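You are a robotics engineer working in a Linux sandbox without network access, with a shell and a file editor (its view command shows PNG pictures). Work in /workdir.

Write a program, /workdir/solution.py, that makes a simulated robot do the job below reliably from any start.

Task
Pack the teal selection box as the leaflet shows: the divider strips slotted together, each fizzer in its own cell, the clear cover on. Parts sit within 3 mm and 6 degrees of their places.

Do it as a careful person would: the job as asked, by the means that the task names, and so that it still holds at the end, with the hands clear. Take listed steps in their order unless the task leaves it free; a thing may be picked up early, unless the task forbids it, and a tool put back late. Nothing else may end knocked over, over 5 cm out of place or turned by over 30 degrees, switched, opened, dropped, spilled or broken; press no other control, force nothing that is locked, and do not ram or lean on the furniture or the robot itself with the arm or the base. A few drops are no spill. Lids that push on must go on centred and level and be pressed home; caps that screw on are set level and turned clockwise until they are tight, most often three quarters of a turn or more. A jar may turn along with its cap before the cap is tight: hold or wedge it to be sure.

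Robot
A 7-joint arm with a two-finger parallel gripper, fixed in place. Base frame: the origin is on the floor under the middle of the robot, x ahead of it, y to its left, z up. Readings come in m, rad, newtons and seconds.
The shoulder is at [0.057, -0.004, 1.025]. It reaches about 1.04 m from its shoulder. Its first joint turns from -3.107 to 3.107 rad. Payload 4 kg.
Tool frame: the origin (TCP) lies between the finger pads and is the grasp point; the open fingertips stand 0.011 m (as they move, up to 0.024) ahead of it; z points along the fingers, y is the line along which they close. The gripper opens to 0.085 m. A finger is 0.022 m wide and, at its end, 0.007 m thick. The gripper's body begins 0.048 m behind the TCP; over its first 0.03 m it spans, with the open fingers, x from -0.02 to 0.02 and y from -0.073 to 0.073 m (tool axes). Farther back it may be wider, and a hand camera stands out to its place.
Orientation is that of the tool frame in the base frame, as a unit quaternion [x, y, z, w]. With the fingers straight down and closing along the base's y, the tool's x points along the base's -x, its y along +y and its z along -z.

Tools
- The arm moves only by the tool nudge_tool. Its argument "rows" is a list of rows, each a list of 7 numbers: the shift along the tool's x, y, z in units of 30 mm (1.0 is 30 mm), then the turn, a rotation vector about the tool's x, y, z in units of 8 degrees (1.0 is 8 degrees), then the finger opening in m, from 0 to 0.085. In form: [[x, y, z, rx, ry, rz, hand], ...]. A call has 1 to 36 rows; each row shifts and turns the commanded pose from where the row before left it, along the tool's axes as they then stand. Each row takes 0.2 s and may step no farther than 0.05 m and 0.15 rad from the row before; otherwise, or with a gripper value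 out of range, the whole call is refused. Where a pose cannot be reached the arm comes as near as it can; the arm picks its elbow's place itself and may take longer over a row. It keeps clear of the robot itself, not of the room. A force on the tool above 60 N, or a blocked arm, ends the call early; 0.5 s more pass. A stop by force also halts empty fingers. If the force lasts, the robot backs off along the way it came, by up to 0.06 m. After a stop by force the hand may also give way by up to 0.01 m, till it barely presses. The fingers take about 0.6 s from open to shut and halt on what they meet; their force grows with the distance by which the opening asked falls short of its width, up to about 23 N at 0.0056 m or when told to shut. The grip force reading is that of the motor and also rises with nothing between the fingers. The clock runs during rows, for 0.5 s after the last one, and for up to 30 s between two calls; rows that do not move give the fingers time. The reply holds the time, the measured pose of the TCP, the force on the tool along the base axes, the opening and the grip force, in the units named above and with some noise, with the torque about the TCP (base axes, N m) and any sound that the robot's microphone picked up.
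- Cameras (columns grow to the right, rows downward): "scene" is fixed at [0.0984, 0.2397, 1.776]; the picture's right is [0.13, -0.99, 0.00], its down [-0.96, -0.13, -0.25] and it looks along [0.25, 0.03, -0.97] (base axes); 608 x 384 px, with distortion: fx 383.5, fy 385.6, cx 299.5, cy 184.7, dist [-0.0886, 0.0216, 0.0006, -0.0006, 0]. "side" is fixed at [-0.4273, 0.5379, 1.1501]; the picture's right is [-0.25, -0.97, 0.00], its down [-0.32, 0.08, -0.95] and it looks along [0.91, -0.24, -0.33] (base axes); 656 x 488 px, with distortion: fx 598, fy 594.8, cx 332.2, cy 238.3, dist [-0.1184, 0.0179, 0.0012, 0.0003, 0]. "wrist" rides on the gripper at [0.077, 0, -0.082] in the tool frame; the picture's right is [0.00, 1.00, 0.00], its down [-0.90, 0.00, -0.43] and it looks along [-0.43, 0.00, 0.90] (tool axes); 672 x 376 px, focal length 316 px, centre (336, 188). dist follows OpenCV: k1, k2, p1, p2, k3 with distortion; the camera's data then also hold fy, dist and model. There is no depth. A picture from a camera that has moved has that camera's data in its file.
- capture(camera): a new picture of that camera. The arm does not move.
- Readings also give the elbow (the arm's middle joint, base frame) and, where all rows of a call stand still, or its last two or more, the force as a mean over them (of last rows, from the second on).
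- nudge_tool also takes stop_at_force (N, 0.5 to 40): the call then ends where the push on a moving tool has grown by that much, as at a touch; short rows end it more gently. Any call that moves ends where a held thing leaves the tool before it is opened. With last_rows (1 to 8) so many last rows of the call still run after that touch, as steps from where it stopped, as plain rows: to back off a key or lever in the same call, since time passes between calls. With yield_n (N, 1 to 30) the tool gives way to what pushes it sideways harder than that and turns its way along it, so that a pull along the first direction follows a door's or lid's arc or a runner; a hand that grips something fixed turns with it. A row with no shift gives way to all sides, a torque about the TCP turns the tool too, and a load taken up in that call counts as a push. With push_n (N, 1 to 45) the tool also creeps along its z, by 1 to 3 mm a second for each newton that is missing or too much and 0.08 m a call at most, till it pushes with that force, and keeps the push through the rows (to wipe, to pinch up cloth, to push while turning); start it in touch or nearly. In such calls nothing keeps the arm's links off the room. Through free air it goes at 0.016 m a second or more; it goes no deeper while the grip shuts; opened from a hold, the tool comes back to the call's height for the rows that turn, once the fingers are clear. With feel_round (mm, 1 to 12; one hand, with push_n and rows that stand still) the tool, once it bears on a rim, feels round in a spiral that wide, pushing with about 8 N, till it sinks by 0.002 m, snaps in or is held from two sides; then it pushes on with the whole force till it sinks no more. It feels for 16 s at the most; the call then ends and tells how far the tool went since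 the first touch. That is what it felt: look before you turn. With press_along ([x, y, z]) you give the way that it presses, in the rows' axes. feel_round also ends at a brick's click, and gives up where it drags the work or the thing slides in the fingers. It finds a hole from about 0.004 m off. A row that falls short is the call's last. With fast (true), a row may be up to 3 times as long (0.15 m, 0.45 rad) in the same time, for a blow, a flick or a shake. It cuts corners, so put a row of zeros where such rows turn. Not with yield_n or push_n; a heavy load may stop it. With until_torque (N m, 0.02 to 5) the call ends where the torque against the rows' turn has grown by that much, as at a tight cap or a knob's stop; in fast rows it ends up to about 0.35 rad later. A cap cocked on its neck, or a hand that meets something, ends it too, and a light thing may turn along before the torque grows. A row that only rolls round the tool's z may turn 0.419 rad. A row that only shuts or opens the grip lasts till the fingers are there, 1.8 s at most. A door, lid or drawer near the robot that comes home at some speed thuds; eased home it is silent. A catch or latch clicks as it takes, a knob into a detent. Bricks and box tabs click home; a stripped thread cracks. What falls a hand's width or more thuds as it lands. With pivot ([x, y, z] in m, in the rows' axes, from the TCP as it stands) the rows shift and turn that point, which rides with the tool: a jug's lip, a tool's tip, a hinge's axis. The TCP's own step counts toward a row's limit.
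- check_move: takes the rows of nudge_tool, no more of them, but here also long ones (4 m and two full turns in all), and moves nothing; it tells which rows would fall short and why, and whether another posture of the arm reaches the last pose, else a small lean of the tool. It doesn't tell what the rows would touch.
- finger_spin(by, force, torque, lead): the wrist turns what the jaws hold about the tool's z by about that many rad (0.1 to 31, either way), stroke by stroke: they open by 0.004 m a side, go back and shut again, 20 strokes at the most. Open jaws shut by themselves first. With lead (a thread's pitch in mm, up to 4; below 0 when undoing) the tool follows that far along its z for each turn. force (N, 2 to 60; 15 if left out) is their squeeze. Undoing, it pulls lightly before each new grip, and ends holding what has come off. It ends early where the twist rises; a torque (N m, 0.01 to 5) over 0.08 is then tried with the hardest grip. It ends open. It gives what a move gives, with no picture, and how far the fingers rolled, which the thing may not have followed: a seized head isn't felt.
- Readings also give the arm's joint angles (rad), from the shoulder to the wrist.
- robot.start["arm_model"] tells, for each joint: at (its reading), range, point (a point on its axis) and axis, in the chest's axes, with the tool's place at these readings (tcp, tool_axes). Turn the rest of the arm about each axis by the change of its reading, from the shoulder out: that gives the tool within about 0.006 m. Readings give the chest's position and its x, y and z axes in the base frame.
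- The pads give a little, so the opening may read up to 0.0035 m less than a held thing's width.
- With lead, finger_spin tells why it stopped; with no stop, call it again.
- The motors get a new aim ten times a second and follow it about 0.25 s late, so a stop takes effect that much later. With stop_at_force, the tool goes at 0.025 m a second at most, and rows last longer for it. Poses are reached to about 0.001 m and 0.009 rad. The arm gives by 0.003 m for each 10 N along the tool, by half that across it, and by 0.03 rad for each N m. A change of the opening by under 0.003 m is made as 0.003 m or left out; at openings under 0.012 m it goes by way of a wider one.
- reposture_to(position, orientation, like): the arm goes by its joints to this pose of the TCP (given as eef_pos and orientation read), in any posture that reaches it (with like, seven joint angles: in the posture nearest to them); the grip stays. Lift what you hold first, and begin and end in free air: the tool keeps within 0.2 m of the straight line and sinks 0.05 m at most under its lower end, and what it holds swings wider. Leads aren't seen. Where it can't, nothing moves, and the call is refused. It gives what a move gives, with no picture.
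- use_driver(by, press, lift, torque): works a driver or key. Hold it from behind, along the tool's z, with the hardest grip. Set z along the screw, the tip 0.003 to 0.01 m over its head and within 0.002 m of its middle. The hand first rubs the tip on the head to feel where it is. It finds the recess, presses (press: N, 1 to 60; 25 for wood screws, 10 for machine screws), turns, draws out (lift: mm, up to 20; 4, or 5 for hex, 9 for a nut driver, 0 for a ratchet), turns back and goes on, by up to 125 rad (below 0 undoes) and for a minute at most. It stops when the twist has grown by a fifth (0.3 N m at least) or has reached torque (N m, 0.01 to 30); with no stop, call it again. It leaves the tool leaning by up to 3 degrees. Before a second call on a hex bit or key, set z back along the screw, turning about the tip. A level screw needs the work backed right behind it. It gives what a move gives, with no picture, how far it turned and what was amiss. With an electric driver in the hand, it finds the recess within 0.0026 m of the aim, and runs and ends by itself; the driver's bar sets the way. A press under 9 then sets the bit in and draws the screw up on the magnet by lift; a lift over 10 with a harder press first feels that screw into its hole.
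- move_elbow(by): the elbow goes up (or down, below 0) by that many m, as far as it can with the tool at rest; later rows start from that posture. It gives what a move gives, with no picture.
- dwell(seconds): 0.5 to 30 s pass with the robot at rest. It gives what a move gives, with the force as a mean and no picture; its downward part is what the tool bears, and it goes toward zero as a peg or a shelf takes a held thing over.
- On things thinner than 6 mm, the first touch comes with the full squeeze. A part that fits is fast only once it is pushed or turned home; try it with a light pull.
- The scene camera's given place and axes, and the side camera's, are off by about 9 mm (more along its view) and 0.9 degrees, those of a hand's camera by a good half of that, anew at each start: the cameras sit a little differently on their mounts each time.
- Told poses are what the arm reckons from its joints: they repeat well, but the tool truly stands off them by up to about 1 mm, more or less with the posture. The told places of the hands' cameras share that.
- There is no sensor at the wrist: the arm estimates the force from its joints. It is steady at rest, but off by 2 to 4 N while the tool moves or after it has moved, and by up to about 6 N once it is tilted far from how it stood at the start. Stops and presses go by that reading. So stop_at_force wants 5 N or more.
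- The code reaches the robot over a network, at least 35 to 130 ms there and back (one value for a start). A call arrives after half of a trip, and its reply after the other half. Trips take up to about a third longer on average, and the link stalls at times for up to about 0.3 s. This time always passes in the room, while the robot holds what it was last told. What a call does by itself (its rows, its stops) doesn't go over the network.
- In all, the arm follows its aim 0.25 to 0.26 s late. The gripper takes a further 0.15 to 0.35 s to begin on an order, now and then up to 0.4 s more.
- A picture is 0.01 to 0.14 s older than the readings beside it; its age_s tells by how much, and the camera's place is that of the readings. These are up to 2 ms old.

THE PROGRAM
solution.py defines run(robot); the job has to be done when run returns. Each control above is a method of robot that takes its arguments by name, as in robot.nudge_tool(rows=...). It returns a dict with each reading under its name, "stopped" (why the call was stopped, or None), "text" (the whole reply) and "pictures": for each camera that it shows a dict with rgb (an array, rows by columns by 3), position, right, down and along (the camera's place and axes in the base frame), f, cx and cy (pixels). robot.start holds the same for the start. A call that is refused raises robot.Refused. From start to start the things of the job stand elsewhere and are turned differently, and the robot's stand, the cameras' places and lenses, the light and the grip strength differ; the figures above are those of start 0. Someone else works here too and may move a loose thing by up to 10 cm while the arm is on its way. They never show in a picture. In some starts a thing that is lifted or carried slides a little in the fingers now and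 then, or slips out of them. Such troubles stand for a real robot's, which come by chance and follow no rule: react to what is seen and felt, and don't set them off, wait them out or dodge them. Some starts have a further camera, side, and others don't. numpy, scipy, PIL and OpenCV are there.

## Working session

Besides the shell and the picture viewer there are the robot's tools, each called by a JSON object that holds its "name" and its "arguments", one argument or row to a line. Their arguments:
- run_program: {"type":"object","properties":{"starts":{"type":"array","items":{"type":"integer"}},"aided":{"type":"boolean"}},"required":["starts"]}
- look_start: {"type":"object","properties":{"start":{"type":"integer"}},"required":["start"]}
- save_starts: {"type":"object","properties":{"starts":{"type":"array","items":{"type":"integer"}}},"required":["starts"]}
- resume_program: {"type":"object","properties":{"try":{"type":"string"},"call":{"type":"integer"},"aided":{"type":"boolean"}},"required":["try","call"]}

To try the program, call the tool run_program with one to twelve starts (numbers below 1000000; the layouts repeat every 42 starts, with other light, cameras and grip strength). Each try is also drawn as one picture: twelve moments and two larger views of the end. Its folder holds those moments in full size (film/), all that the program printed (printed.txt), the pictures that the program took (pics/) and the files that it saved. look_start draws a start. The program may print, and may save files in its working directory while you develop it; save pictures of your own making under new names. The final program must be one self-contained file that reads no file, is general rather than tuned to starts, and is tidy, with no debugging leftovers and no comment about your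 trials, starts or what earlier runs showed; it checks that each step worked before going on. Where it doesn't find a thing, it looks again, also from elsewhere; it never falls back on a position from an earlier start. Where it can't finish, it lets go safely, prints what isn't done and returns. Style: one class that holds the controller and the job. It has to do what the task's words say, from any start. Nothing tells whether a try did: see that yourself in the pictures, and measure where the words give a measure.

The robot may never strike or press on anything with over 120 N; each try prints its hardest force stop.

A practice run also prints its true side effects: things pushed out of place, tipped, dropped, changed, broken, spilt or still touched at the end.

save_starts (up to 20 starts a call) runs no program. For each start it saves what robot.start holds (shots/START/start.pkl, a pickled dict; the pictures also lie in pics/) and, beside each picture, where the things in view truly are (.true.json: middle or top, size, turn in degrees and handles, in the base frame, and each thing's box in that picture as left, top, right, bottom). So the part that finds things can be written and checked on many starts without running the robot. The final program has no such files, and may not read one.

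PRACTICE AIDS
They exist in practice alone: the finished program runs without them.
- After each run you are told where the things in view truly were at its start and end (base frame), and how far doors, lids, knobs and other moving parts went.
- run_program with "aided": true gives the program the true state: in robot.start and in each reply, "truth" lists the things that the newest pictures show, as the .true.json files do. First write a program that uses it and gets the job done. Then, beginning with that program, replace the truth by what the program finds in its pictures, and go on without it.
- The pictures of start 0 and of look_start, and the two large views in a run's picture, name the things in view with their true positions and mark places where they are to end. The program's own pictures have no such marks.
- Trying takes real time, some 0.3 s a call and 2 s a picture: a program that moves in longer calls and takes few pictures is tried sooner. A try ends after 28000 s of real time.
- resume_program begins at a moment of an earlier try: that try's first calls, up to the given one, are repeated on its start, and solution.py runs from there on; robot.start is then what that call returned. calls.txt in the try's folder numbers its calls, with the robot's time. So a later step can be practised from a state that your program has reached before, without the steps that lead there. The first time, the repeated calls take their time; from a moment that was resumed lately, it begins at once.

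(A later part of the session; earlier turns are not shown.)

{"name": "run_program", "arguments": {
  "starts": [1003,1005,1019,1021,1027,1028,1026,1004,1006,1038,1052,1068],
  "aided": true
}}

```text
start 1003: the program ran to its end; ended at 68 s after 46 calls; force stops 0; side effects: none; picture: runs/021_start1003/film.png
truly, at the start (base frame, m): selection box middle [0.566, 0.41, 0.754], turned -45.0 degrees; long divider strip middle [0.689, 0.172, 0.758], turned -46.0 degrees; selection box cover middle [0.746, 0.227, 0.774], turned -46.0 degrees; short divider strip middle [0.63, 0.2, 0.758], turned -46.0 degrees; short divider strip middle [0.715, 0.112, 0.758], turned -46.0 degrees; short divider strip middle [0.656, 0.14, 0.758], turned -46.0 degrees; heart fizzer middle [0.358, 0.529, 0.763], turned -45.0 degrees; star fizzer middle [0.485, 0.542, 0.763], turned -22.0 degrees; egg fizzer middle [0.443, 0.646, 0.76], turned -69.0 degrees; round fizzer middle [0.373, 0.633, 0.763], turned -45.0 degrees; clover fizzer middle [0.418, 0.503, 0.763], turned -94.0 degrees; flower fizzer middle [0.286, 0.691, 0.76], turned 3.0 degrees; square fizzer middle [0.294, 0.557, 0.763], turned 23.0 degrees; hexagon fizzer middle [0.37, 0.436, 0.76], turned 147.0 degrees; strip and cover board middle [0.718, 0.2, 0.748], turned -46.0 degrees
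truly, at the end (base frame, m): selection box middle [0.566, 0.41, 0.754], turned -45.0 degrees; long divider strip middle [0.618, 0.308, 0.783], turned -45.0 degrees; selection box cover middle [0.746, 0.227, 0.774], turned -46.0 degrees; short divider strip middle [0.63, 0.2, 0.759], turned -46.0 degrees; short divider strip middle [0.715, 0.112, 0.759], turned -46.0 degrees; short divider strip middle [0.656, 0.14, 0.759], turned -46.0 degrees; heart fizzer middle [0.358, 0.529, 0.763], turned -45.0 degrees; star fizzer middle [0.485, 0.542, 0.763], turned -22.0 degrees; egg fizzer middle [0.443, 0.646, 0.76], turned -69.0 degrees; round fizzer middle [0.373, 0.633, 0.763], turned -45.0 degrees; clover fizzer middle [0.418, 0.503, 0.763], turned -94.0 degrees; flower fizzer middle [0.286, 0.691, 0.76], turned 3.0 degrees; square fizzer middle [0.294, 0.557, 0.763], turned 23.0 degrees; hexagon fizzer middle [0.37, 0.436, 0.76], turned 147.0 degrees; strip and cover board middle [0.718, 0.2, 0.748], turned -46.0 degrees; leaflet middle [0.719, 0.514, 0.873], turned -43.0 degrees
real 103 s, cpu 3 s, 17 pictures

start 1005: the program ran to its end; ended at 70 s after 46 calls; force stops 0; side effects: none; picture: runs/021_start1005/film.png
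truly, at the start (base frame, m): selection box middle [0.49, 0.342, 0.754], turned -44.0 degrees; long divider strip middle [0.638, 0.112, 0.758], turned -45.0 degrees; selection box cover middle [0.694, 0.168, 0.774], turned -45.0 degrees; short divider strip middle [0.578, 0.139, 0.758], turned -45.0 degrees; short divider strip middle [0.665, 0.053, 0.758], turned -45.0 degrees; short divider strip middle [0.605, 0.079, 0.758], turned -45.0 degrees; heart fizzer middle [0.402, 0.486, 0.763], turned -122.0 degrees; star fizzer middle [0.358, 0.45, 0.763], turned -130.0 degrees; egg fizzer middle [0.149, 0.546, 0.761], turned -85.0 degrees; round fizzer middle [0.29, 0.46, 0.763], turned 85.0 degrees; clover fizzer middle [0.233, 0.528, 0.763], turned -137.0 degrees; flower fizzer middle [0.332, 0.352, 0.76], turned 84.0 degrees; square fizzer middle [0.308, 0.582, 0.763], turned 4.0 degrees; hexagon fizzer middle [0.2, 0.465, 0.763], turned 49.0 degrees; fizzer board middle [0.284, 0.503, 0.744], turned -40.0 degrees; kitchen scale tare button middle [0.302, 0.712, 0.759], slid to -0.0 (shut 0.0, open 0.002)
truly, at the end (base frame, m): selection box middle [0.49, 0.342, 0.754], turned -44.0 degrees; long divider strip middle [0.522, 0.296, 0.774], turned -44.0 degrees; selection box cover middle [0.694, 0.168, 0.774], turned -45.0 degrees; short divider strip middle [0.578, 0.139, 0.759], turned -45.0 degrees; short divider strip middle [0.665, 0.052, 0.759], turned -45.0 degrees; short divider strip middle [0.605, 0.079, 0.759], turned -45.0 degrees; heart fizzer middle [0.402, 0.486, 0.763], turned -122.0 degrees; star fizzer middle [0.358, 0.45, 0.763], turned -130.0 degrees; egg fizzer middle [0.149, 0.546, 0.761], turned -85.0 degrees; round fizzer middle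 [0.29, 0.46, 0.763], turned 85.0 degrees; clover fizzer middle [0.233, 0.528, 0.763], turned -137.0 degrees; flower fizzer middle [0.332, 0.352, 0.76], turned 84.0 degrees; square fizzer middle [0.308, 0.582, 0.763], turned 4.0 degrees; hexagon fizzer middle [0.2, 0.465, 0.763], turned 49.0 degrees; leaflet middle [0.63, 0.475, 0.873], turned -45.0 degrees; strip and cover board middle [0.666, 0.14, 0.748], turned -45.0 degrees
truly, parts that move: kitchen scale tare button slides from 0 (shut) to 2 (open) mm: -0 at the start, -0 to -0 on the way, -0 at the end; mould lid turns from 0 (shut) to 172 (open) degrees: -0 at the start, -0 to -0 on the way, -0 at the end
real 106 s, cpu 3 s, 17 pictures

start 1019: the program ran to its end; ended at 68 s after 46 calls; force stops 0; side effects: none; picture: runs/021_start1019/film.png
truly, at the start (base frame, m): selection box middle [0.568, 0.323, 0.754], turned -50.0 degrees; long divider strip middle [0.711, 0.088, 0.758], turned -44.0 degrees; selection box cover middle [0.766, 0.145, 0.774], turned -44.0 degrees; short divider strip middle [0.651, 0.114, 0.758], turned -44.0 degrees; short divider strip middle [0.739, 0.029, 0.758], turned -44.0 degrees; short divider strip middle [0.679, 0.055, 0.758], turned -44.0 degrees; heart fizzer middle [0.417, 0.6, 0.76], turned 35.0 degrees; star fizzer middle [0.498, 0.479, 0.763], turned -121.0 degrees; egg fizzer middle [0.35, 0.385, 0.759], turned 87.0 degrees; round fizzer middle [0.331, 0.577, 0.763], turned 164.0 degrees; clover fizzer middle [0.418, 0.518, 0.763], turned -45.0 degrees; flower fizzer middle [0.403, 0.414, 0.763], turned -45.0 degrees; square fizzer middle [0.266, 0.56, 0.763], turned 25.0 degrees; hexagon fizzer middle [0.314, 0.503,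 0.763], turned -45.0 degrees; strip and cover board middle [0.739, 0.117, 0.748], turned -44.0 degrees
truly, at the end (base frame, m): selection box middle [0.568, 0.323, 0.754], turned -50.0 degrees; long divider strip middle [0.681, 0.141, 0.759], turned -46.0 degrees; selection box cover middle [0.766, 0.145, 0.774], turned -44.0 degrees; short divider strip middle [0.651, 0.114, 0.759], turned -44.0 degrees; short divider strip middle [0.738, 0.029, 0.759], turned -44.0 degrees; short divider strip middle [0.679, 0.055, 0.759], turned -44.0 degrees; heart fizzer middle [0.417, 0.6, 0.76], turned 35.0 degrees; star fizzer middle [0.498, 0.479, 0.763], turned -121.0 degrees; egg fizzer middle [0.35, 0.385, 0.759], turned 87.0 degrees; round fizzer middle [0.331, 0.577, 0.763], turned 164.0 degrees; clover fizzer middle [0.418, 0.518, 0.763], turned -45.0 degrees; flower fizzer middle [0.403, 0.414, 0.763], turned -45.0 degrees; square fizzer middle [0.266, 0.56, 0.763], turned 25.0 degrees; hexagon fizzer middle [0.314, 0.503, 0.763], turned -45.0 degrees; strip and cover board middle [0.738, 0.117, 0.748], turned -44.0 degrees; measuring jug middle [0.983, 0.17, 0.812], turned -45.0 degrees
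truly, parts that move: mould lid turns from 0 (shut) to 172 (open) degrees: -0 at the start, -0 to -0 on the way, -0 at the end
real 127 s, cpu 4 s, 17 pictures

start 1021: the program ran to its end; ended at 68 s after 46 calls; force stops 0; side effects: none; picture: runs/021_start1021/film.png
truly, at the start (base frame, m): selection box middle [0.485, 0.329, 0.754], turned -41.0 degrees; long divider strip middle [0.662, 0.149, 0.758], turned -47.0 degrees; selection box cover middle [0.802, 0.133, 0.772], turned 134.0 degrees; short divider strip middle [0.604, 0.178, 0.759], turned -47.0 degrees; short divider strip middle [0.687, 0.089, 0.759], turned -47.0 degrees; short divider strip middle [0.629, 0.117, 0.759], turned -47.0 degrees; heart fizzer middle [0.206, 0.526, 0.756], turned -47.0 degrees; star fizzer middle [0.446, 0.514, 0.763], turned 15.0 degrees; egg fizzer middle [0.269, 0.548, 0.763], turned 172.0 degrees; round fizzer middle [0.338, 0.598, 0.763], turned -45.0 degrees; clover fizzer middle [0.358, 0.53, 0.763], turned -51.0 degrees; flower fizzer middle [0.377, 0.436, 0.763], turned 53.0 degrees; square fizzer middle [0.299, 0.441, 0.76], turned -138.0 degrees; hexagon fizzer middle [0.292, 0.696, 0.76], turned -53.0 degrees; fizzer board middle [0.331, 0.546, 0.744], turned -45.0 degrees; kitchen scale tare button middle [0.337, 0.748, 0.759], slid to -0.0 (shut 0.0, open 0.002)
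truly, at the end (base frame, m): selection box middle [0.485, 0.329, 0.754], turned -41.0 degrees; long divider strip middle [0.545, 0.27, 0.775], turned -43.0 degrees; selection box cover middle [0.802, 0.133, 0.772], turned 134.0 degrees; short divider strip middle [0.604, 0.178, 0.759], turned -47.0 degrees; short divider strip middle [0.687, 0.089, 0.759], turned -47.0 degrees; short divider strip middle [0.629, 0.117, 0.759], turned -47.0 degrees; heart fizzer middle [0.206, 0.526, 0.756], turned -47.0 degrees; star fizzer middle [0.446, 0.514, 0.763], turned 15.0 degrees; egg fizzer middle [0.269, 0.548, 0.763], turned 172.0 degrees; round fizzer middle [0.338, 0.598, 0.763], turned -45.0 degrees; clover fizzer middle [0.358, 0.53, 0.763], turned -51.0 degrees; flower fizzer middle [0.377, 0.436, 0.763], turned 53.0 degrees; square fizzer middle [0.299, 0.441, 0.76], turned -138.0 degrees; hexagon fizzer middle [0.292, 0.696, 0.76], turned -53.0 degrees; strip and cover board middle [0.691, 0.176, 0.748], turned -47.0 degrees; leaflet middle [0.666, 0.511, 0.873], turned -45.0 degrees
truly, parts that move: kitchen scale tare button slides from 0 (shut) to 2 (open) mm: -0 at the start, -0 to -0 on the way, -0 at the end
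real 118 s, cpu 3 s, 17 pictures

start 1027: the program ran to its end; ended at 68 s after 46 calls; force stops 0; side effects: none; picture: runs/021_start1027/film.png
truly, at the start (base frame, m): selection box middle [0.437, 0.312, 0.754], turned -52.0 degrees; long divider strip middle [0.606, 0.047, 0.758], turned -44.0 degrees; selection box cover middle [0.661, 0.104, 0.774], turned -44.0 degrees; short divider strip middle [0.546, 0.073, 0.758], turned -44.0 degrees; short divider strip middle [0.634, -0.012, 0.758], turned -44.0 degrees; short divider strip middle [0.574, 0.014, 0.758], turned -44.0 degrees; heart fizzer middle [0.098, 0.493, 0.76], turned 43.0 degrees; star fizzer middle [0.334, 0.435, 0.763], turned 33.0 degrees; egg fizzer middle [0.21, 0.384, 0.759], turned 15.0 degrees; round fizzer middle [0.265, 0.575, 0.763], turned -124.0 degrees; clover fizzer middle [0.255, 0.507, 0.763], turned -146.0 degrees; flower fizzer middle [0.288, 0.394, 0.763], turned -42.0 degrees; square fizzer middle [0.155, 0.542, 0.763], turned 109.0 degrees; hexagon fizzer middle [0.195, 0.478, 0.763], turned -42.0 degrees; fizzer board middle [0.246, 0.488, 0.744], turned -42.0 degrees; kitchen scale tare button middle [0.267, 0.677, 0.759], slid to -0.0 (shut 0.0, open 0.002)
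truly, at the end (base frame, m): selection box middle [0.437, 0.312, 0.754], turned -52.0 degrees; long divider strip middle [0.566, 0.135, 0.784], turned -47.0 degrees; selection box cover middle [0.661, 0.104, 0.774], turned -44.0 degrees; short divider strip middle [0.546, 0.073, 0.759], turned -44.0 degrees; short divider strip middle [0.634, -0.012, 0.759], turned -44.0 degrees; short divider strip middle [0.574, 0.014, 0.759], turned -44.0 degrees; heart fizzer middle [0.098, 0.493, 0.76], turned 43.0 degrees; star fizzer middle [0.334, 0.435, 0.763], turned 33.0 degrees; egg fizzer middle [0.21, 0.384, 0.759], turned 15.0 degrees; round fizzer middle [0.265, 0.575, 0.763], turned -124.0 degrees; clover fizzer middle [0.255, 0.507, 0.763], turned -146.0 degrees; flower fizzer middle [0.288, 0.394, 0.763], turned -42.0 degrees; square fizzer middle [0.155, 0.542, 0.763], turned 109.0 degrees; hexagon fizzer middle [0.195, 0.478, 0.763], turned -42.0 degrees; strip and cover board middle [0.634, 0.076, 0.748], turned -44.0 degrees; leaflet middle [0.595, 0.438, 0.873], turned -45.0 degrees
truly, parts that move: kitchen scale tare button slides from 0 (shut) to 2 (open) mm: -0 at the start, -0 to -0 on the way, -0 at the end
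real 126 s, cpu 4 s, 17 pictures

start 1028: the program ran to its end; ended at 101 s after 68 calls; force stops 0; side effects: none; picture: runs/021_start1028/film.png
truly, at the start (base frame, m): selection box middle [0.486, 0.407, 0.754], turned -53.0 degrees; long divider strip middle [0.638, 0.183, 0.758], turned -45.0 degrees; selection box cover middle [0.694, 0.239, 0.774], turned -45.0 degrees; short divider strip middle [0.578, 0.21, 0.758], turned -45.0 degrees; short divider strip middle [0.665, 0.123, 0.758], turned -45.0 degrees; short divider strip middle [0.605, 0.15, 0.758], turned -45.0 degrees; heart fizzer middle [0.324, 0.693, 0.76], turned 42.0 degrees; star fizzer middle [0.229, 0.504, 0.76], turned 131.0 degrees; egg fizzer middle [0.134, 0.578, 0.754], turned 140.0 degrees; round fizzer middle [0.419, 0.562, 0.763], turned -128.0 degrees; clover fizzer middle [0.328, 0.579, 0.763], turned 165.0 degrees; flower fizzer middle [0.223, 0.596, 0.763], turned 134.0 degrees; square fizzer middle [0.278, 0.738, 0.76], turned -34.0 degrees; hexagon fizzer middle [0.231, 0.677, 0.763], turned 168.0 degrees; strip and cover board middle [0.666, 0.211, 0.748], turned -45.0 degrees
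truly, at the end (base frame, m): selection box middle [0.486, 0.407, 0.754], turned -53.0 degrees; long divider strip middle [0.486, 0.408, 0.755], turned -53.0 degrees; selection box cover middle [0.694, 0.239, 0.774], turned -45.0 degrees; short divider strip middle [0.543, 0.262, 0.754], turned -21.0 degrees; short divider strip middle [0.665, 0.123, 0.759], turned -45.0 degrees; short divider strip middle [0.605, 0.15, 0.759], turned -45.0 degrees; heart fizzer middle [0.324, 0.693, 0.76], turned 42.0 degrees; star fizzer middle [0.229, 0.504, 0.76], turned 131.0 degrees; egg fizzer middle [0.134, 0.578, 0.754], turned 140.0 degrees; round fizzer middle [0.419, 0.562, 0.763], turned -128.0 degrees; clover fizzer middle [0.328, 0.579, 0.763], turned 165.0 degrees; flower fizzer middle [0.223, 0.596, 0.763], turned 134.0 degrees; square fizzer middle [0.278, 0.738, 0.76], turned -34.0 degrees; hexagon fizzer middle [0.231, 0.677, 0.763], turned 168.0 degrees; strip and cover board middle [0.666, 0.211, 0.748], turned -45.0 degrees; leaflet middle [0.63, 0.546, 0.873], turned -45.0 degrees
truly, parts that move: mould lid turns from 0 (shut) to 172 (open) degrees: -0 at the start, -0 to -0 on the way, -0 at the end
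real 192 s, cpu 4 s, 23 pictures

start 1026: the program ran to its end; ended at 108 s after 69 calls; force stops 0; side effects: none; picture: runs/021_start1026/film.png
truly, at the start (base frame, m): selection box middle [0.51, 0.435, 0.754], turned -37.0 degrees; long divider strip middle [0.656, 0.218, 0.758], turned -46.0 degrees; selection box cover middle [0.713, 0.273, 0.774], turned -46.0 degrees; short divider strip middle [0.597, 0.246, 0.758], turned -46.0 degrees; short divider strip middle [0.682, 0.158, 0.758], turned -46.0 degrees; short divider strip middle [0.623, 0.186, 0.758], turned -46.0 degrees; heart fizzer middle [0.306, 0.57, 0.763], turned -45.0 degrees; star fizzer middle [0.412, 0.586, 0.763], turned -45.0 degrees; egg fizzer middle [0.184, 0.638, 0.763], turned -27.0 degrees; round fizzer middle [0.226, 0.684, 0.763], turned -66.0 degrees; clover fizzer middle [0.387, 0.651, 0.763], turned -9.0 degrees; flower fizzer middle [0.351, 0.526, 0.763], turned -45.0 degrees; square fizzer middle [0.301, 0.738, 0.763], turned 3.0 degrees; hexagon fizzer middle [0.262, 0.615, 0.763], turned -45.0 degrees; fizzer board middle [0.314, 0.622, 0.744], turned -45.0 degrees
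truly, at the end (base frame, m): selection box middle [0.51, 0.435, 0.754], turned -37.0 degrees; long divider strip middle [0.51, 0.436, 0.755], turned -37.0 degrees; selection box cover middle [0.713, 0.273, 0.774], turned -46.0 degrees; short divider strip middle [0.559, 0.337, 0.779], turned 3.0 degrees; short divider strip middle [0.681, 0.158, 0.758], turned -46.0 degrees; short divider strip middle [0.623, 0.186, 0.758], turned -46.0 degrees; heart fizzer middle [0.306, 0.57, 0.763], turned -45.0 degrees; star fizzer middle [0.412, 0.586, 0.763], turned -45.0 degrees; egg fizzer middle [0.184, 0.638, 0.763], turned -27.0 degrees; round fizzer middle [0.226, 0.684, 0.763], turned -66.0 degrees; clover fizzer middle [0.387, 0.651, 0.763], turned -9.0 degrees; flower fizzer middle [0.351, 0.526, 0.763], turned -45.0 degrees; square fizzer middle [0.301, 0.738, 0.763], turned 3.0 degrees; hexagon fizzer middle [0.262, 0.615, 0.763], turned -45.0 degrees; strip and cover board middle [0.685, 0.246, 0.748], turned -46.0 degrees; leaflet middle [0.666, 0.581, 0.873], turned -45.0 degrees
real 182 s, cpu 4 s, 23 pictures

start 1004: the program ran to its end; ended at 146 s after 93 calls; force stops 0; side effects: none; picture: runs/021_start1004/film.png
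truly, at the start (base frame, m): selection box middle [0.538, 0.297, 0.754], turned -44.0 degrees; long divider strip middle [0.67, 0.059, 0.758], turned -43.0 degrees; selection box cover middle [0.724, 0.117, 0.774], turned -43.0 degrees; short divider strip middle [0.61, 0.083, 0.758], turned -43.0 degrees; short divider strip middle [0.7, 0.0, 0.758], turned -43.0 degrees; short divider strip middle [0.639, 0.025, 0.758], turned -43.0 degrees; heart fizzer middle [0.216, 0.49, 0.763], turned 108.0 degrees; star fizzer middle [0.45, 0.447, 0.763], turned -79.0 degrees; egg fizzer middle [0.252, 0.557, 0.763], turned 163.0 degrees; round fizzer middle [0.35, 0.598, 0.76], turned -30.0 degrees; clover fizzer middle [0.383, 0.483, 0.763], turned -45.0 degrees; flower fizzer middle [0.32, 0.526, 0.763], turned -168.0 degrees; square fizzer middle [0.295, 0.634, 0.759], turned 25.0 degrees; hexagon fizzer middle [0.311, 0.361, 0.761], turned 179.0 degrees; fizzer board middle [0.331, 0.475, 0.744], turned -45.0 degrees
truly, at the end (base frame, m): selection box middle [0.537, 0.298, 0.754], turned -44.0 degrees; long divider strip middle [0.536, 0.298, 0.755], turned -44.0 degrees; selection box cover middle [0.724, 0.117, 0.774], turned -43.0 degrees; short divider strip middle [0.536, 0.298, 0.755], turned 46.0 degrees; short divider strip middle [0.622, 0.096, 0.757], turned -49.0 degrees; short divider strip middle [0.639, 0.025, 0.759], turned -43.0 degrees; heart fizzer middle [0.216, 0.49, 0.763], turned 108.0 degrees; star fizzer middle [0.45, 0.447, 0.763], turned -79.0 degrees; egg fizzer middle [0.252, 0.557, 0.763], turned 163.0 degrees; round fizzer middle [0.35, 0.598, 0.76], turned -30.0 degrees; clover fizzer middle [0.383, 0.483, 0.763], turned -45.0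 degrees; flower fizzer middle [0.32, 0.526, 0.763], turned -168.0 degrees; square fizzer middle [0.295, 0.634, 0.759], turned 25.0 degrees; hexagon fizzer middle [0.311, 0.361, 0.761], turned 179.0 degrees; strip and cover board middle [0.698, 0.088, 0.748], turned -43.0 degrees; leaflet middle [0.666, 0.44, 0.873], turned -45.0 degrees
truly, parts that move: mould lid turns from 0 (shut) to 172 (open) degrees: -0 at the start, -0 to -0 on the way, -0 at the end
real 237 s, cpu 4 s, 29 pictures

start 1006: the program crashed; ended at 65 s after 50 calls; force stops 0; side effects: mini long is still touched; picture: runs/021_start1006/film.png
truly, at the start (base frame, m): selection box middle [0.589, 0.35, 0.754], turned -34.0 degrees; long divider strip middle [0.751, 0.116, 0.758], turned -47.0 degrees; selection box cover middle [0.809, 0.169, 0.774], turned -47.0 degrees; short divider strip middle [0.693, 0.145, 0.758], turned -47.0 degrees; short divider strip middle [0.775, 0.055, 0.758], turned -47.0 degrees; short divider strip middle [0.717, 0.085, 0.758], turned -47.0 degrees; heart fizzer middle [0.39, 0.504, 0.763], turned -42.0 degrees; star fizzer middle [0.495, 0.526, 0.763], turned -42.0 degrees; egg fizzer middle [0.282, 0.562, 0.763], turned 23.0 degrees; round fizzer middle [0.316, 0.495, 0.76], turned -155.0 degrees; clover fizzer middle [0.355, 0.702, 0.762], turned 125.0 degrees; flower fizzer middle [0.441, 0.445, 0.763], turned 168.0 degrees; square fizzer middle [0.335, 0.626, 0.763], turned -10.0 degrees; hexagon fizzer middle [0.386, 0.583, 0.763], turned -57.0 degrees; strip and cover board middle [0.78, 0.143, 0.748], turned -47.0 degrees
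truly, at the end (base frame, m): selection box middle [0.589, 0.35, 0.754], turned -34.0 degrees; long divider strip middle [0.684, 0.209, 0.824], turned -43.0 degrees; selection box cover middle [0.809, 0.169, 0.774], turned -47.0 degrees; short divider strip middle [0.692, 0.145, 0.759], turned -47.0 degrees; short divider strip middle [0.775, 0.055, 0.759], turned -47.0 degrees; short divider strip middle [0.717, 0.084, 0.759], turned -47.0 degrees; heart fizzer middle [0.39, 0.504, 0.763], turned -42.0 degrees; star fizzer middle [0.495, 0.526, 0.763], turned -42.0 degrees; egg fizzer middle [0.282, 0.562, 0.763], turned 23.0 degrees; round fizzer middle [0.316, 0.495, 0.76], turned -155.0 degrees; clover fizzer middle [0.355, 0.702, 0.762], turned 125.0 degrees; flower fizzer middle [0.441, 0.445, 0.763], turned 168.0 degrees; square fizzer middle [0.335, 0.626, 0.763], turned -10.0 degrees; hexagon fizzer middle [0.386, 0.583, 0.763], turned -57.0 degrees; strip and cover board middle [0.78, 0.143, 0.748], turned -47.0 degrees; measuring jug middle [1.018, 0.205, 0.812], turned -45.0 degrees
real 99 s, cpu 3 s, 13 pictures
Traceback (most recent call last):
  File "solution.py", line 1420, in run
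    _main(p)
    ~~~~~^^^
  File "solution.py", line 1452, in _main
    p.pick_strip(strip); home = strip.frame; p.insert_strip()
                                             ~~~~~~~~~~~~~~^^
  File "solution.py", line 892, in insert_strip
    seat = self.bring((0.07, 0.03))
  File "solution.py", line 794, in bring
    if not self.carry(goal, self.move if level else self.travel):
           ~~~~~~~~~~^^^^^^^^^^^^^^^^^^^^^^^^^^^^^^^^^^^^^^^^^^^
  File "solution.py", line 752, in carry
    raise RuntimeError("the arm could not carry the " + self.part.name)
RuntimeError: the arm could not carry the long strip

start 1038: the program ran to its end; ended at 106 s after 70 calls; force stops 0; side effects: none; picture: runs/021_start1038/film.png
truly, at the start (base frame, m): selection box middle [0.547, 0.374, 0.754], turned -48.0 degrees; long divider strip middle [0.687, 0.127, 0.758], turned -46.0 degrees; selection box cover middle [0.744, 0.182, 0.774], turned -46.0 degrees; short divider strip middle [0.628, 0.154, 0.758], turned -46.0 degrees; short divider strip middle [0.713, 0.067, 0.758], turned -46.0 degrees; short divider strip middle [0.654, 0.095, 0.758], turned -46.0 degrees; heart fizzer middle [0.346, 0.515, 0.763], turned 119.0 degrees; star fizzer middle [0.274, 0.671, 0.761], turned -165.0 degrees; egg fizzer middle [0.173, 0.567, 0.76], turned -141.0 degrees; round fizzer middle [0.231, 0.63, 0.761], turned 53.0 degrees; clover fizzer middle [0.352, 0.612, 0.763], turned 67.0 degrees; flower fizzer middle [0.368, 0.45, 0.763], turned -45.0 degrees; square fizzer middle [0.266, 0.581, 0.763], turned 126.0 degrees; hexagon fizzer middle [0.219, 0.518, 0.76], turned 156.0 degrees; fizzer board middle [0.331, 0.546, 0.744], turned -45.0 degrees
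truly, at the end (base frame, m): selection box middle [0.546, 0.374, 0.754], turned -48.0 degrees; long divider strip middle [0.546, 0.374, 0.755], turned -48.0 degrees; selection box cover middle [0.744, 0.182, 0.774], turned -46.0 degrees; short divider strip middle [0.626, 0.164, 0.764], turned -40.0 degrees; short divider strip middle [0.713, 0.067, 0.759], turned -46.0 degrees; short divider strip middle [0.654, 0.095, 0.759], turned -46.0 degrees; heart fizzer middle [0.346, 0.515, 0.763], turned 119.0 degrees; star fizzer middle [0.274, 0.671, 0.761], turned -165.0 degrees; egg fizzer middle [0.173, 0.567, 0.76], turned -141.0 degrees; round fizzer middle [0.231, 0.63, 0.761], turned 53.0 degrees; clover fizzer middle [0.352, 0.612, 0.763], turned 67.0 degrees; flower fizzer middle [0.368, 0.45, 0.763], turned -45.0 degrees; square fizzer middle [0.266, 0.581, 0.763], turned 126.0 degrees; hexagon fizzer middle [0.219, 0.518, 0.76], turned 156.0 degrees; strip and cover board middle [0.716, 0.154, 0.748], turned -46.0 degrees; measuring jug middle [0.947, 0.205, 0.812], turned -45.0 degrees
truly, parts that move: mould lid turns from 0 (shut) to 172 (open) degrees: -0 at the start, -0 to -0 on the way, -0 at the end
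real 179 s, cpu 4 s, 23 pictures

start 1052: the program ran to its end; ended at 193 s after 112 calls; force stops 0; side effects: none; picture: runs/021_start1052/film.png
truly, at the start (base frame, m): selection box middle [0.447, 0.421, 0.754], turned -43.0 degrees; long divider strip middle [0.602, 0.21, 0.758], turned -42.0 degrees; selection box cover middle [0.655, 0.269, 0.774], turned -42.0 degrees; short divider strip middle [0.541, 0.234, 0.758], turned -42.0 degrees; short divider strip middle [0.631, 0.152, 0.758], turned -42.0 degrees; short divider strip middle [0.571, 0.176, 0.758], turned -42.0 degrees; heart fizzer middle [0.241, 0.757, 0.761], turned 32.0 degrees; star fizzer middle [0.358, 0.585, 0.763], turned -42.0 degrees; egg fizzer middle [0.16, 0.647, 0.763], turned -42.0 degrees; round fizzer middle [0.309, 0.671, 0.763], turned 55.0 degrees; clover fizzer middle [0.262, 0.477, 0.76], turned 157.0 degrees; flower fizzer middle [0.301, 0.521, 0.763], turned -42.0 degrees; square fizzer middle [0.2, 0.692, 0.763], turned -46.0 degrees; hexagon fizzer middle [0.183, 0.576, 0.763], turned -156.0 degrees; fizzer board middle [0.259, 0.615, 0.744], turned -42.0 degrees
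truly, at the end (base frame, m): selection box middle [0.446, 0.421, 0.754], turned -42.0 degrees; long divider strip middle [0.446, 0.421, 0.755], turned -42.0 degrees; selection box cover middle [0.655, 0.269, 0.774], turned -42.0 degrees; short divider strip middle [0.446, 0.421, 0.755], turned 48.0 degrees; short divider strip middle [0.408, 0.456, 0.755], turned 48.0 degrees; short divider strip middle [0.541, 0.239, 0.754], turned -17.0 degrees; heart fizzer middle [0.241, 0.757, 0.761], turned 32.0 degrees; star fizzer middle [0.358, 0.585, 0.763], turned -42.0 degrees; egg fizzer middle [0.16, 0.647, 0.763], turned -42.0 degrees; round fizzer middle [0.309, 0.671, 0.763], turned 55.0 degrees; clover fizzer middle [0.262, 0.477, 0.76], turned 157.0 degrees; flower fizzer middle [0.301, 0.521, 0.763], turned -42.0 degrees; square fizzer middle [0.2, 0.692, 0.763], turned -46.0 degrees; hexagon fizzer middle [0.183, 0.576, 0.763], turned -156.0 degrees; strip and cover board middle [0.629, 0.24, 0.748], turned -42.0 degrees; leaflet middle [0.595, 0.581, 0.873], turned -45.0 degrees
truly, parts that move: mould lid turns from 0 (shut) to 172 (open) degrees: -0 at the start, -0 to -0 on the way, -0 at the end
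real 338 s, cpu 4 s, 35 pictures

start 1068: the program ran to its end; ended at 190 s after 114 calls; force stops 0; side effects: none; picture: runs/021_start1068/film.png
truly, at the start (base frame, m): selection box middle [0.51, 0.435, 0.754], turned -37.0 degrees; long divider strip middle [0.656, 0.218, 0.758], turned -46.0 degrees; selection box cover middle [0.713, 0.273, 0.774], turned -46.0 degrees; short divider strip middle [0.597, 0.246, 0.758], turned -46.0 degrees; short divider strip middle [0.682, 0.158, 0.758], turned -46.0 degrees; short divider strip middle [0.623, 0.186, 0.758], turned -46.0 degrees; heart fizzer middle [0.306, 0.57, 0.763], turned -45.0 degrees; star fizzer middle [0.412, 0.586, 0.763], turned -45.0 degrees; egg fizzer middle [0.184, 0.638, 0.763], turned -27.0 degrees; round fizzer middle [0.226, 0.684, 0.763], turned -66.0 degrees; clover fizzer middle [0.387, 0.651, 0.763], turned -9.0 degrees; flower fizzer middle [0.351, 0.526, 0.763], turned -45.0 degrees; square fizzer middle [0.301, 0.738, 0.763], turned 3.0 degrees; hexagon fizzer middle [0.262, 0.615, 0.763], turned -45.0 degrees
truly, at the end (base frame, m): selection box middle [0.509, 0.435, 0.754], turned -37.0 degrees; long divider strip middle [0.508, 0.435, 0.755], turned -37.0 degrees; selection box cover middle [0.713, 0.273, 0.774], turned -46.0 degrees; short divider strip middle [0.508, 0.435, 0.755], turned 53.0 degrees; short divider strip middle [0.467, 0.466, 0.755], turned 53.0 degrees; short divider strip middle [0.577, 0.291, 0.754], turned -41.0 degrees; heart fizzer middle [0.306, 0.57, 0.763], turned -45.0 degrees; star fizzer middle [0.412, 0.586, 0.763], turned -45.0 degrees; egg fizzer middle [0.184, 0.638, 0.763], turned -27.0 degrees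; round fizzer middle [0.226, 0.684, 0.763], turned -66.0 degrees; clover fizzer middle [0.387, 0.651, 0.763], turned -9.0 degrees; flower fizzer middle [0.351, 0.526, 0.763], turned -45.0 degrees; square fizzer middle [0.301, 0.738, 0.763], turned 3.0 degrees; hexagon fizzer middle [0.262, 0.615, 0.763], turned -45.0 degrees; strip and cover board middle [0.685, 0.246, 0.748], turned -46.0 degrees; leaflet middle [0.666, 0.581, 0.873], turned -45.0 degrees
real 292 s, cpu 4 s, 35 pictures
```

```bash
cd /workdir; ls; wc -l src/*.py; ls runs | tail -30; cat dev/build.sh
```

```text
dev
pics
runs
shots
solution.py
src
src_old1
src_old2
src_old3
start0
  249 src/a_head.py
  171 src/b_arm.py
  150 src/c_cam.py
  138 src/d_box.py
  125 src/e_hold.py
   97 src/f_strip.py
  318 src/g_fizz.py
  102 src/h_cover.py
   26 src/z_run.py
 1376 total
014_start46
014_start51
014_start52
014_start66
014_start67
015_start66
016_start109
016_start85
016_start87
016_start88
016_start89
016_start90
016_start91
016_start92
016_start93
016_start94
016_start95
016_start97
021_start1003
021_start1004
021_start1005
021_start1006
021_start1019
021_start1021
021_start1026
021_start1027
021_start1028
021_start1038
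021_start1052
021_start1068
#!/bin/bash
cd /workdir; cat src/*.py dev/hooks.py $1 > solution.py; cat src/*.py dev/hooks.py > dev/sol.py; python3 -c "import ast;ast.parse(open('solution.py').read())"
```

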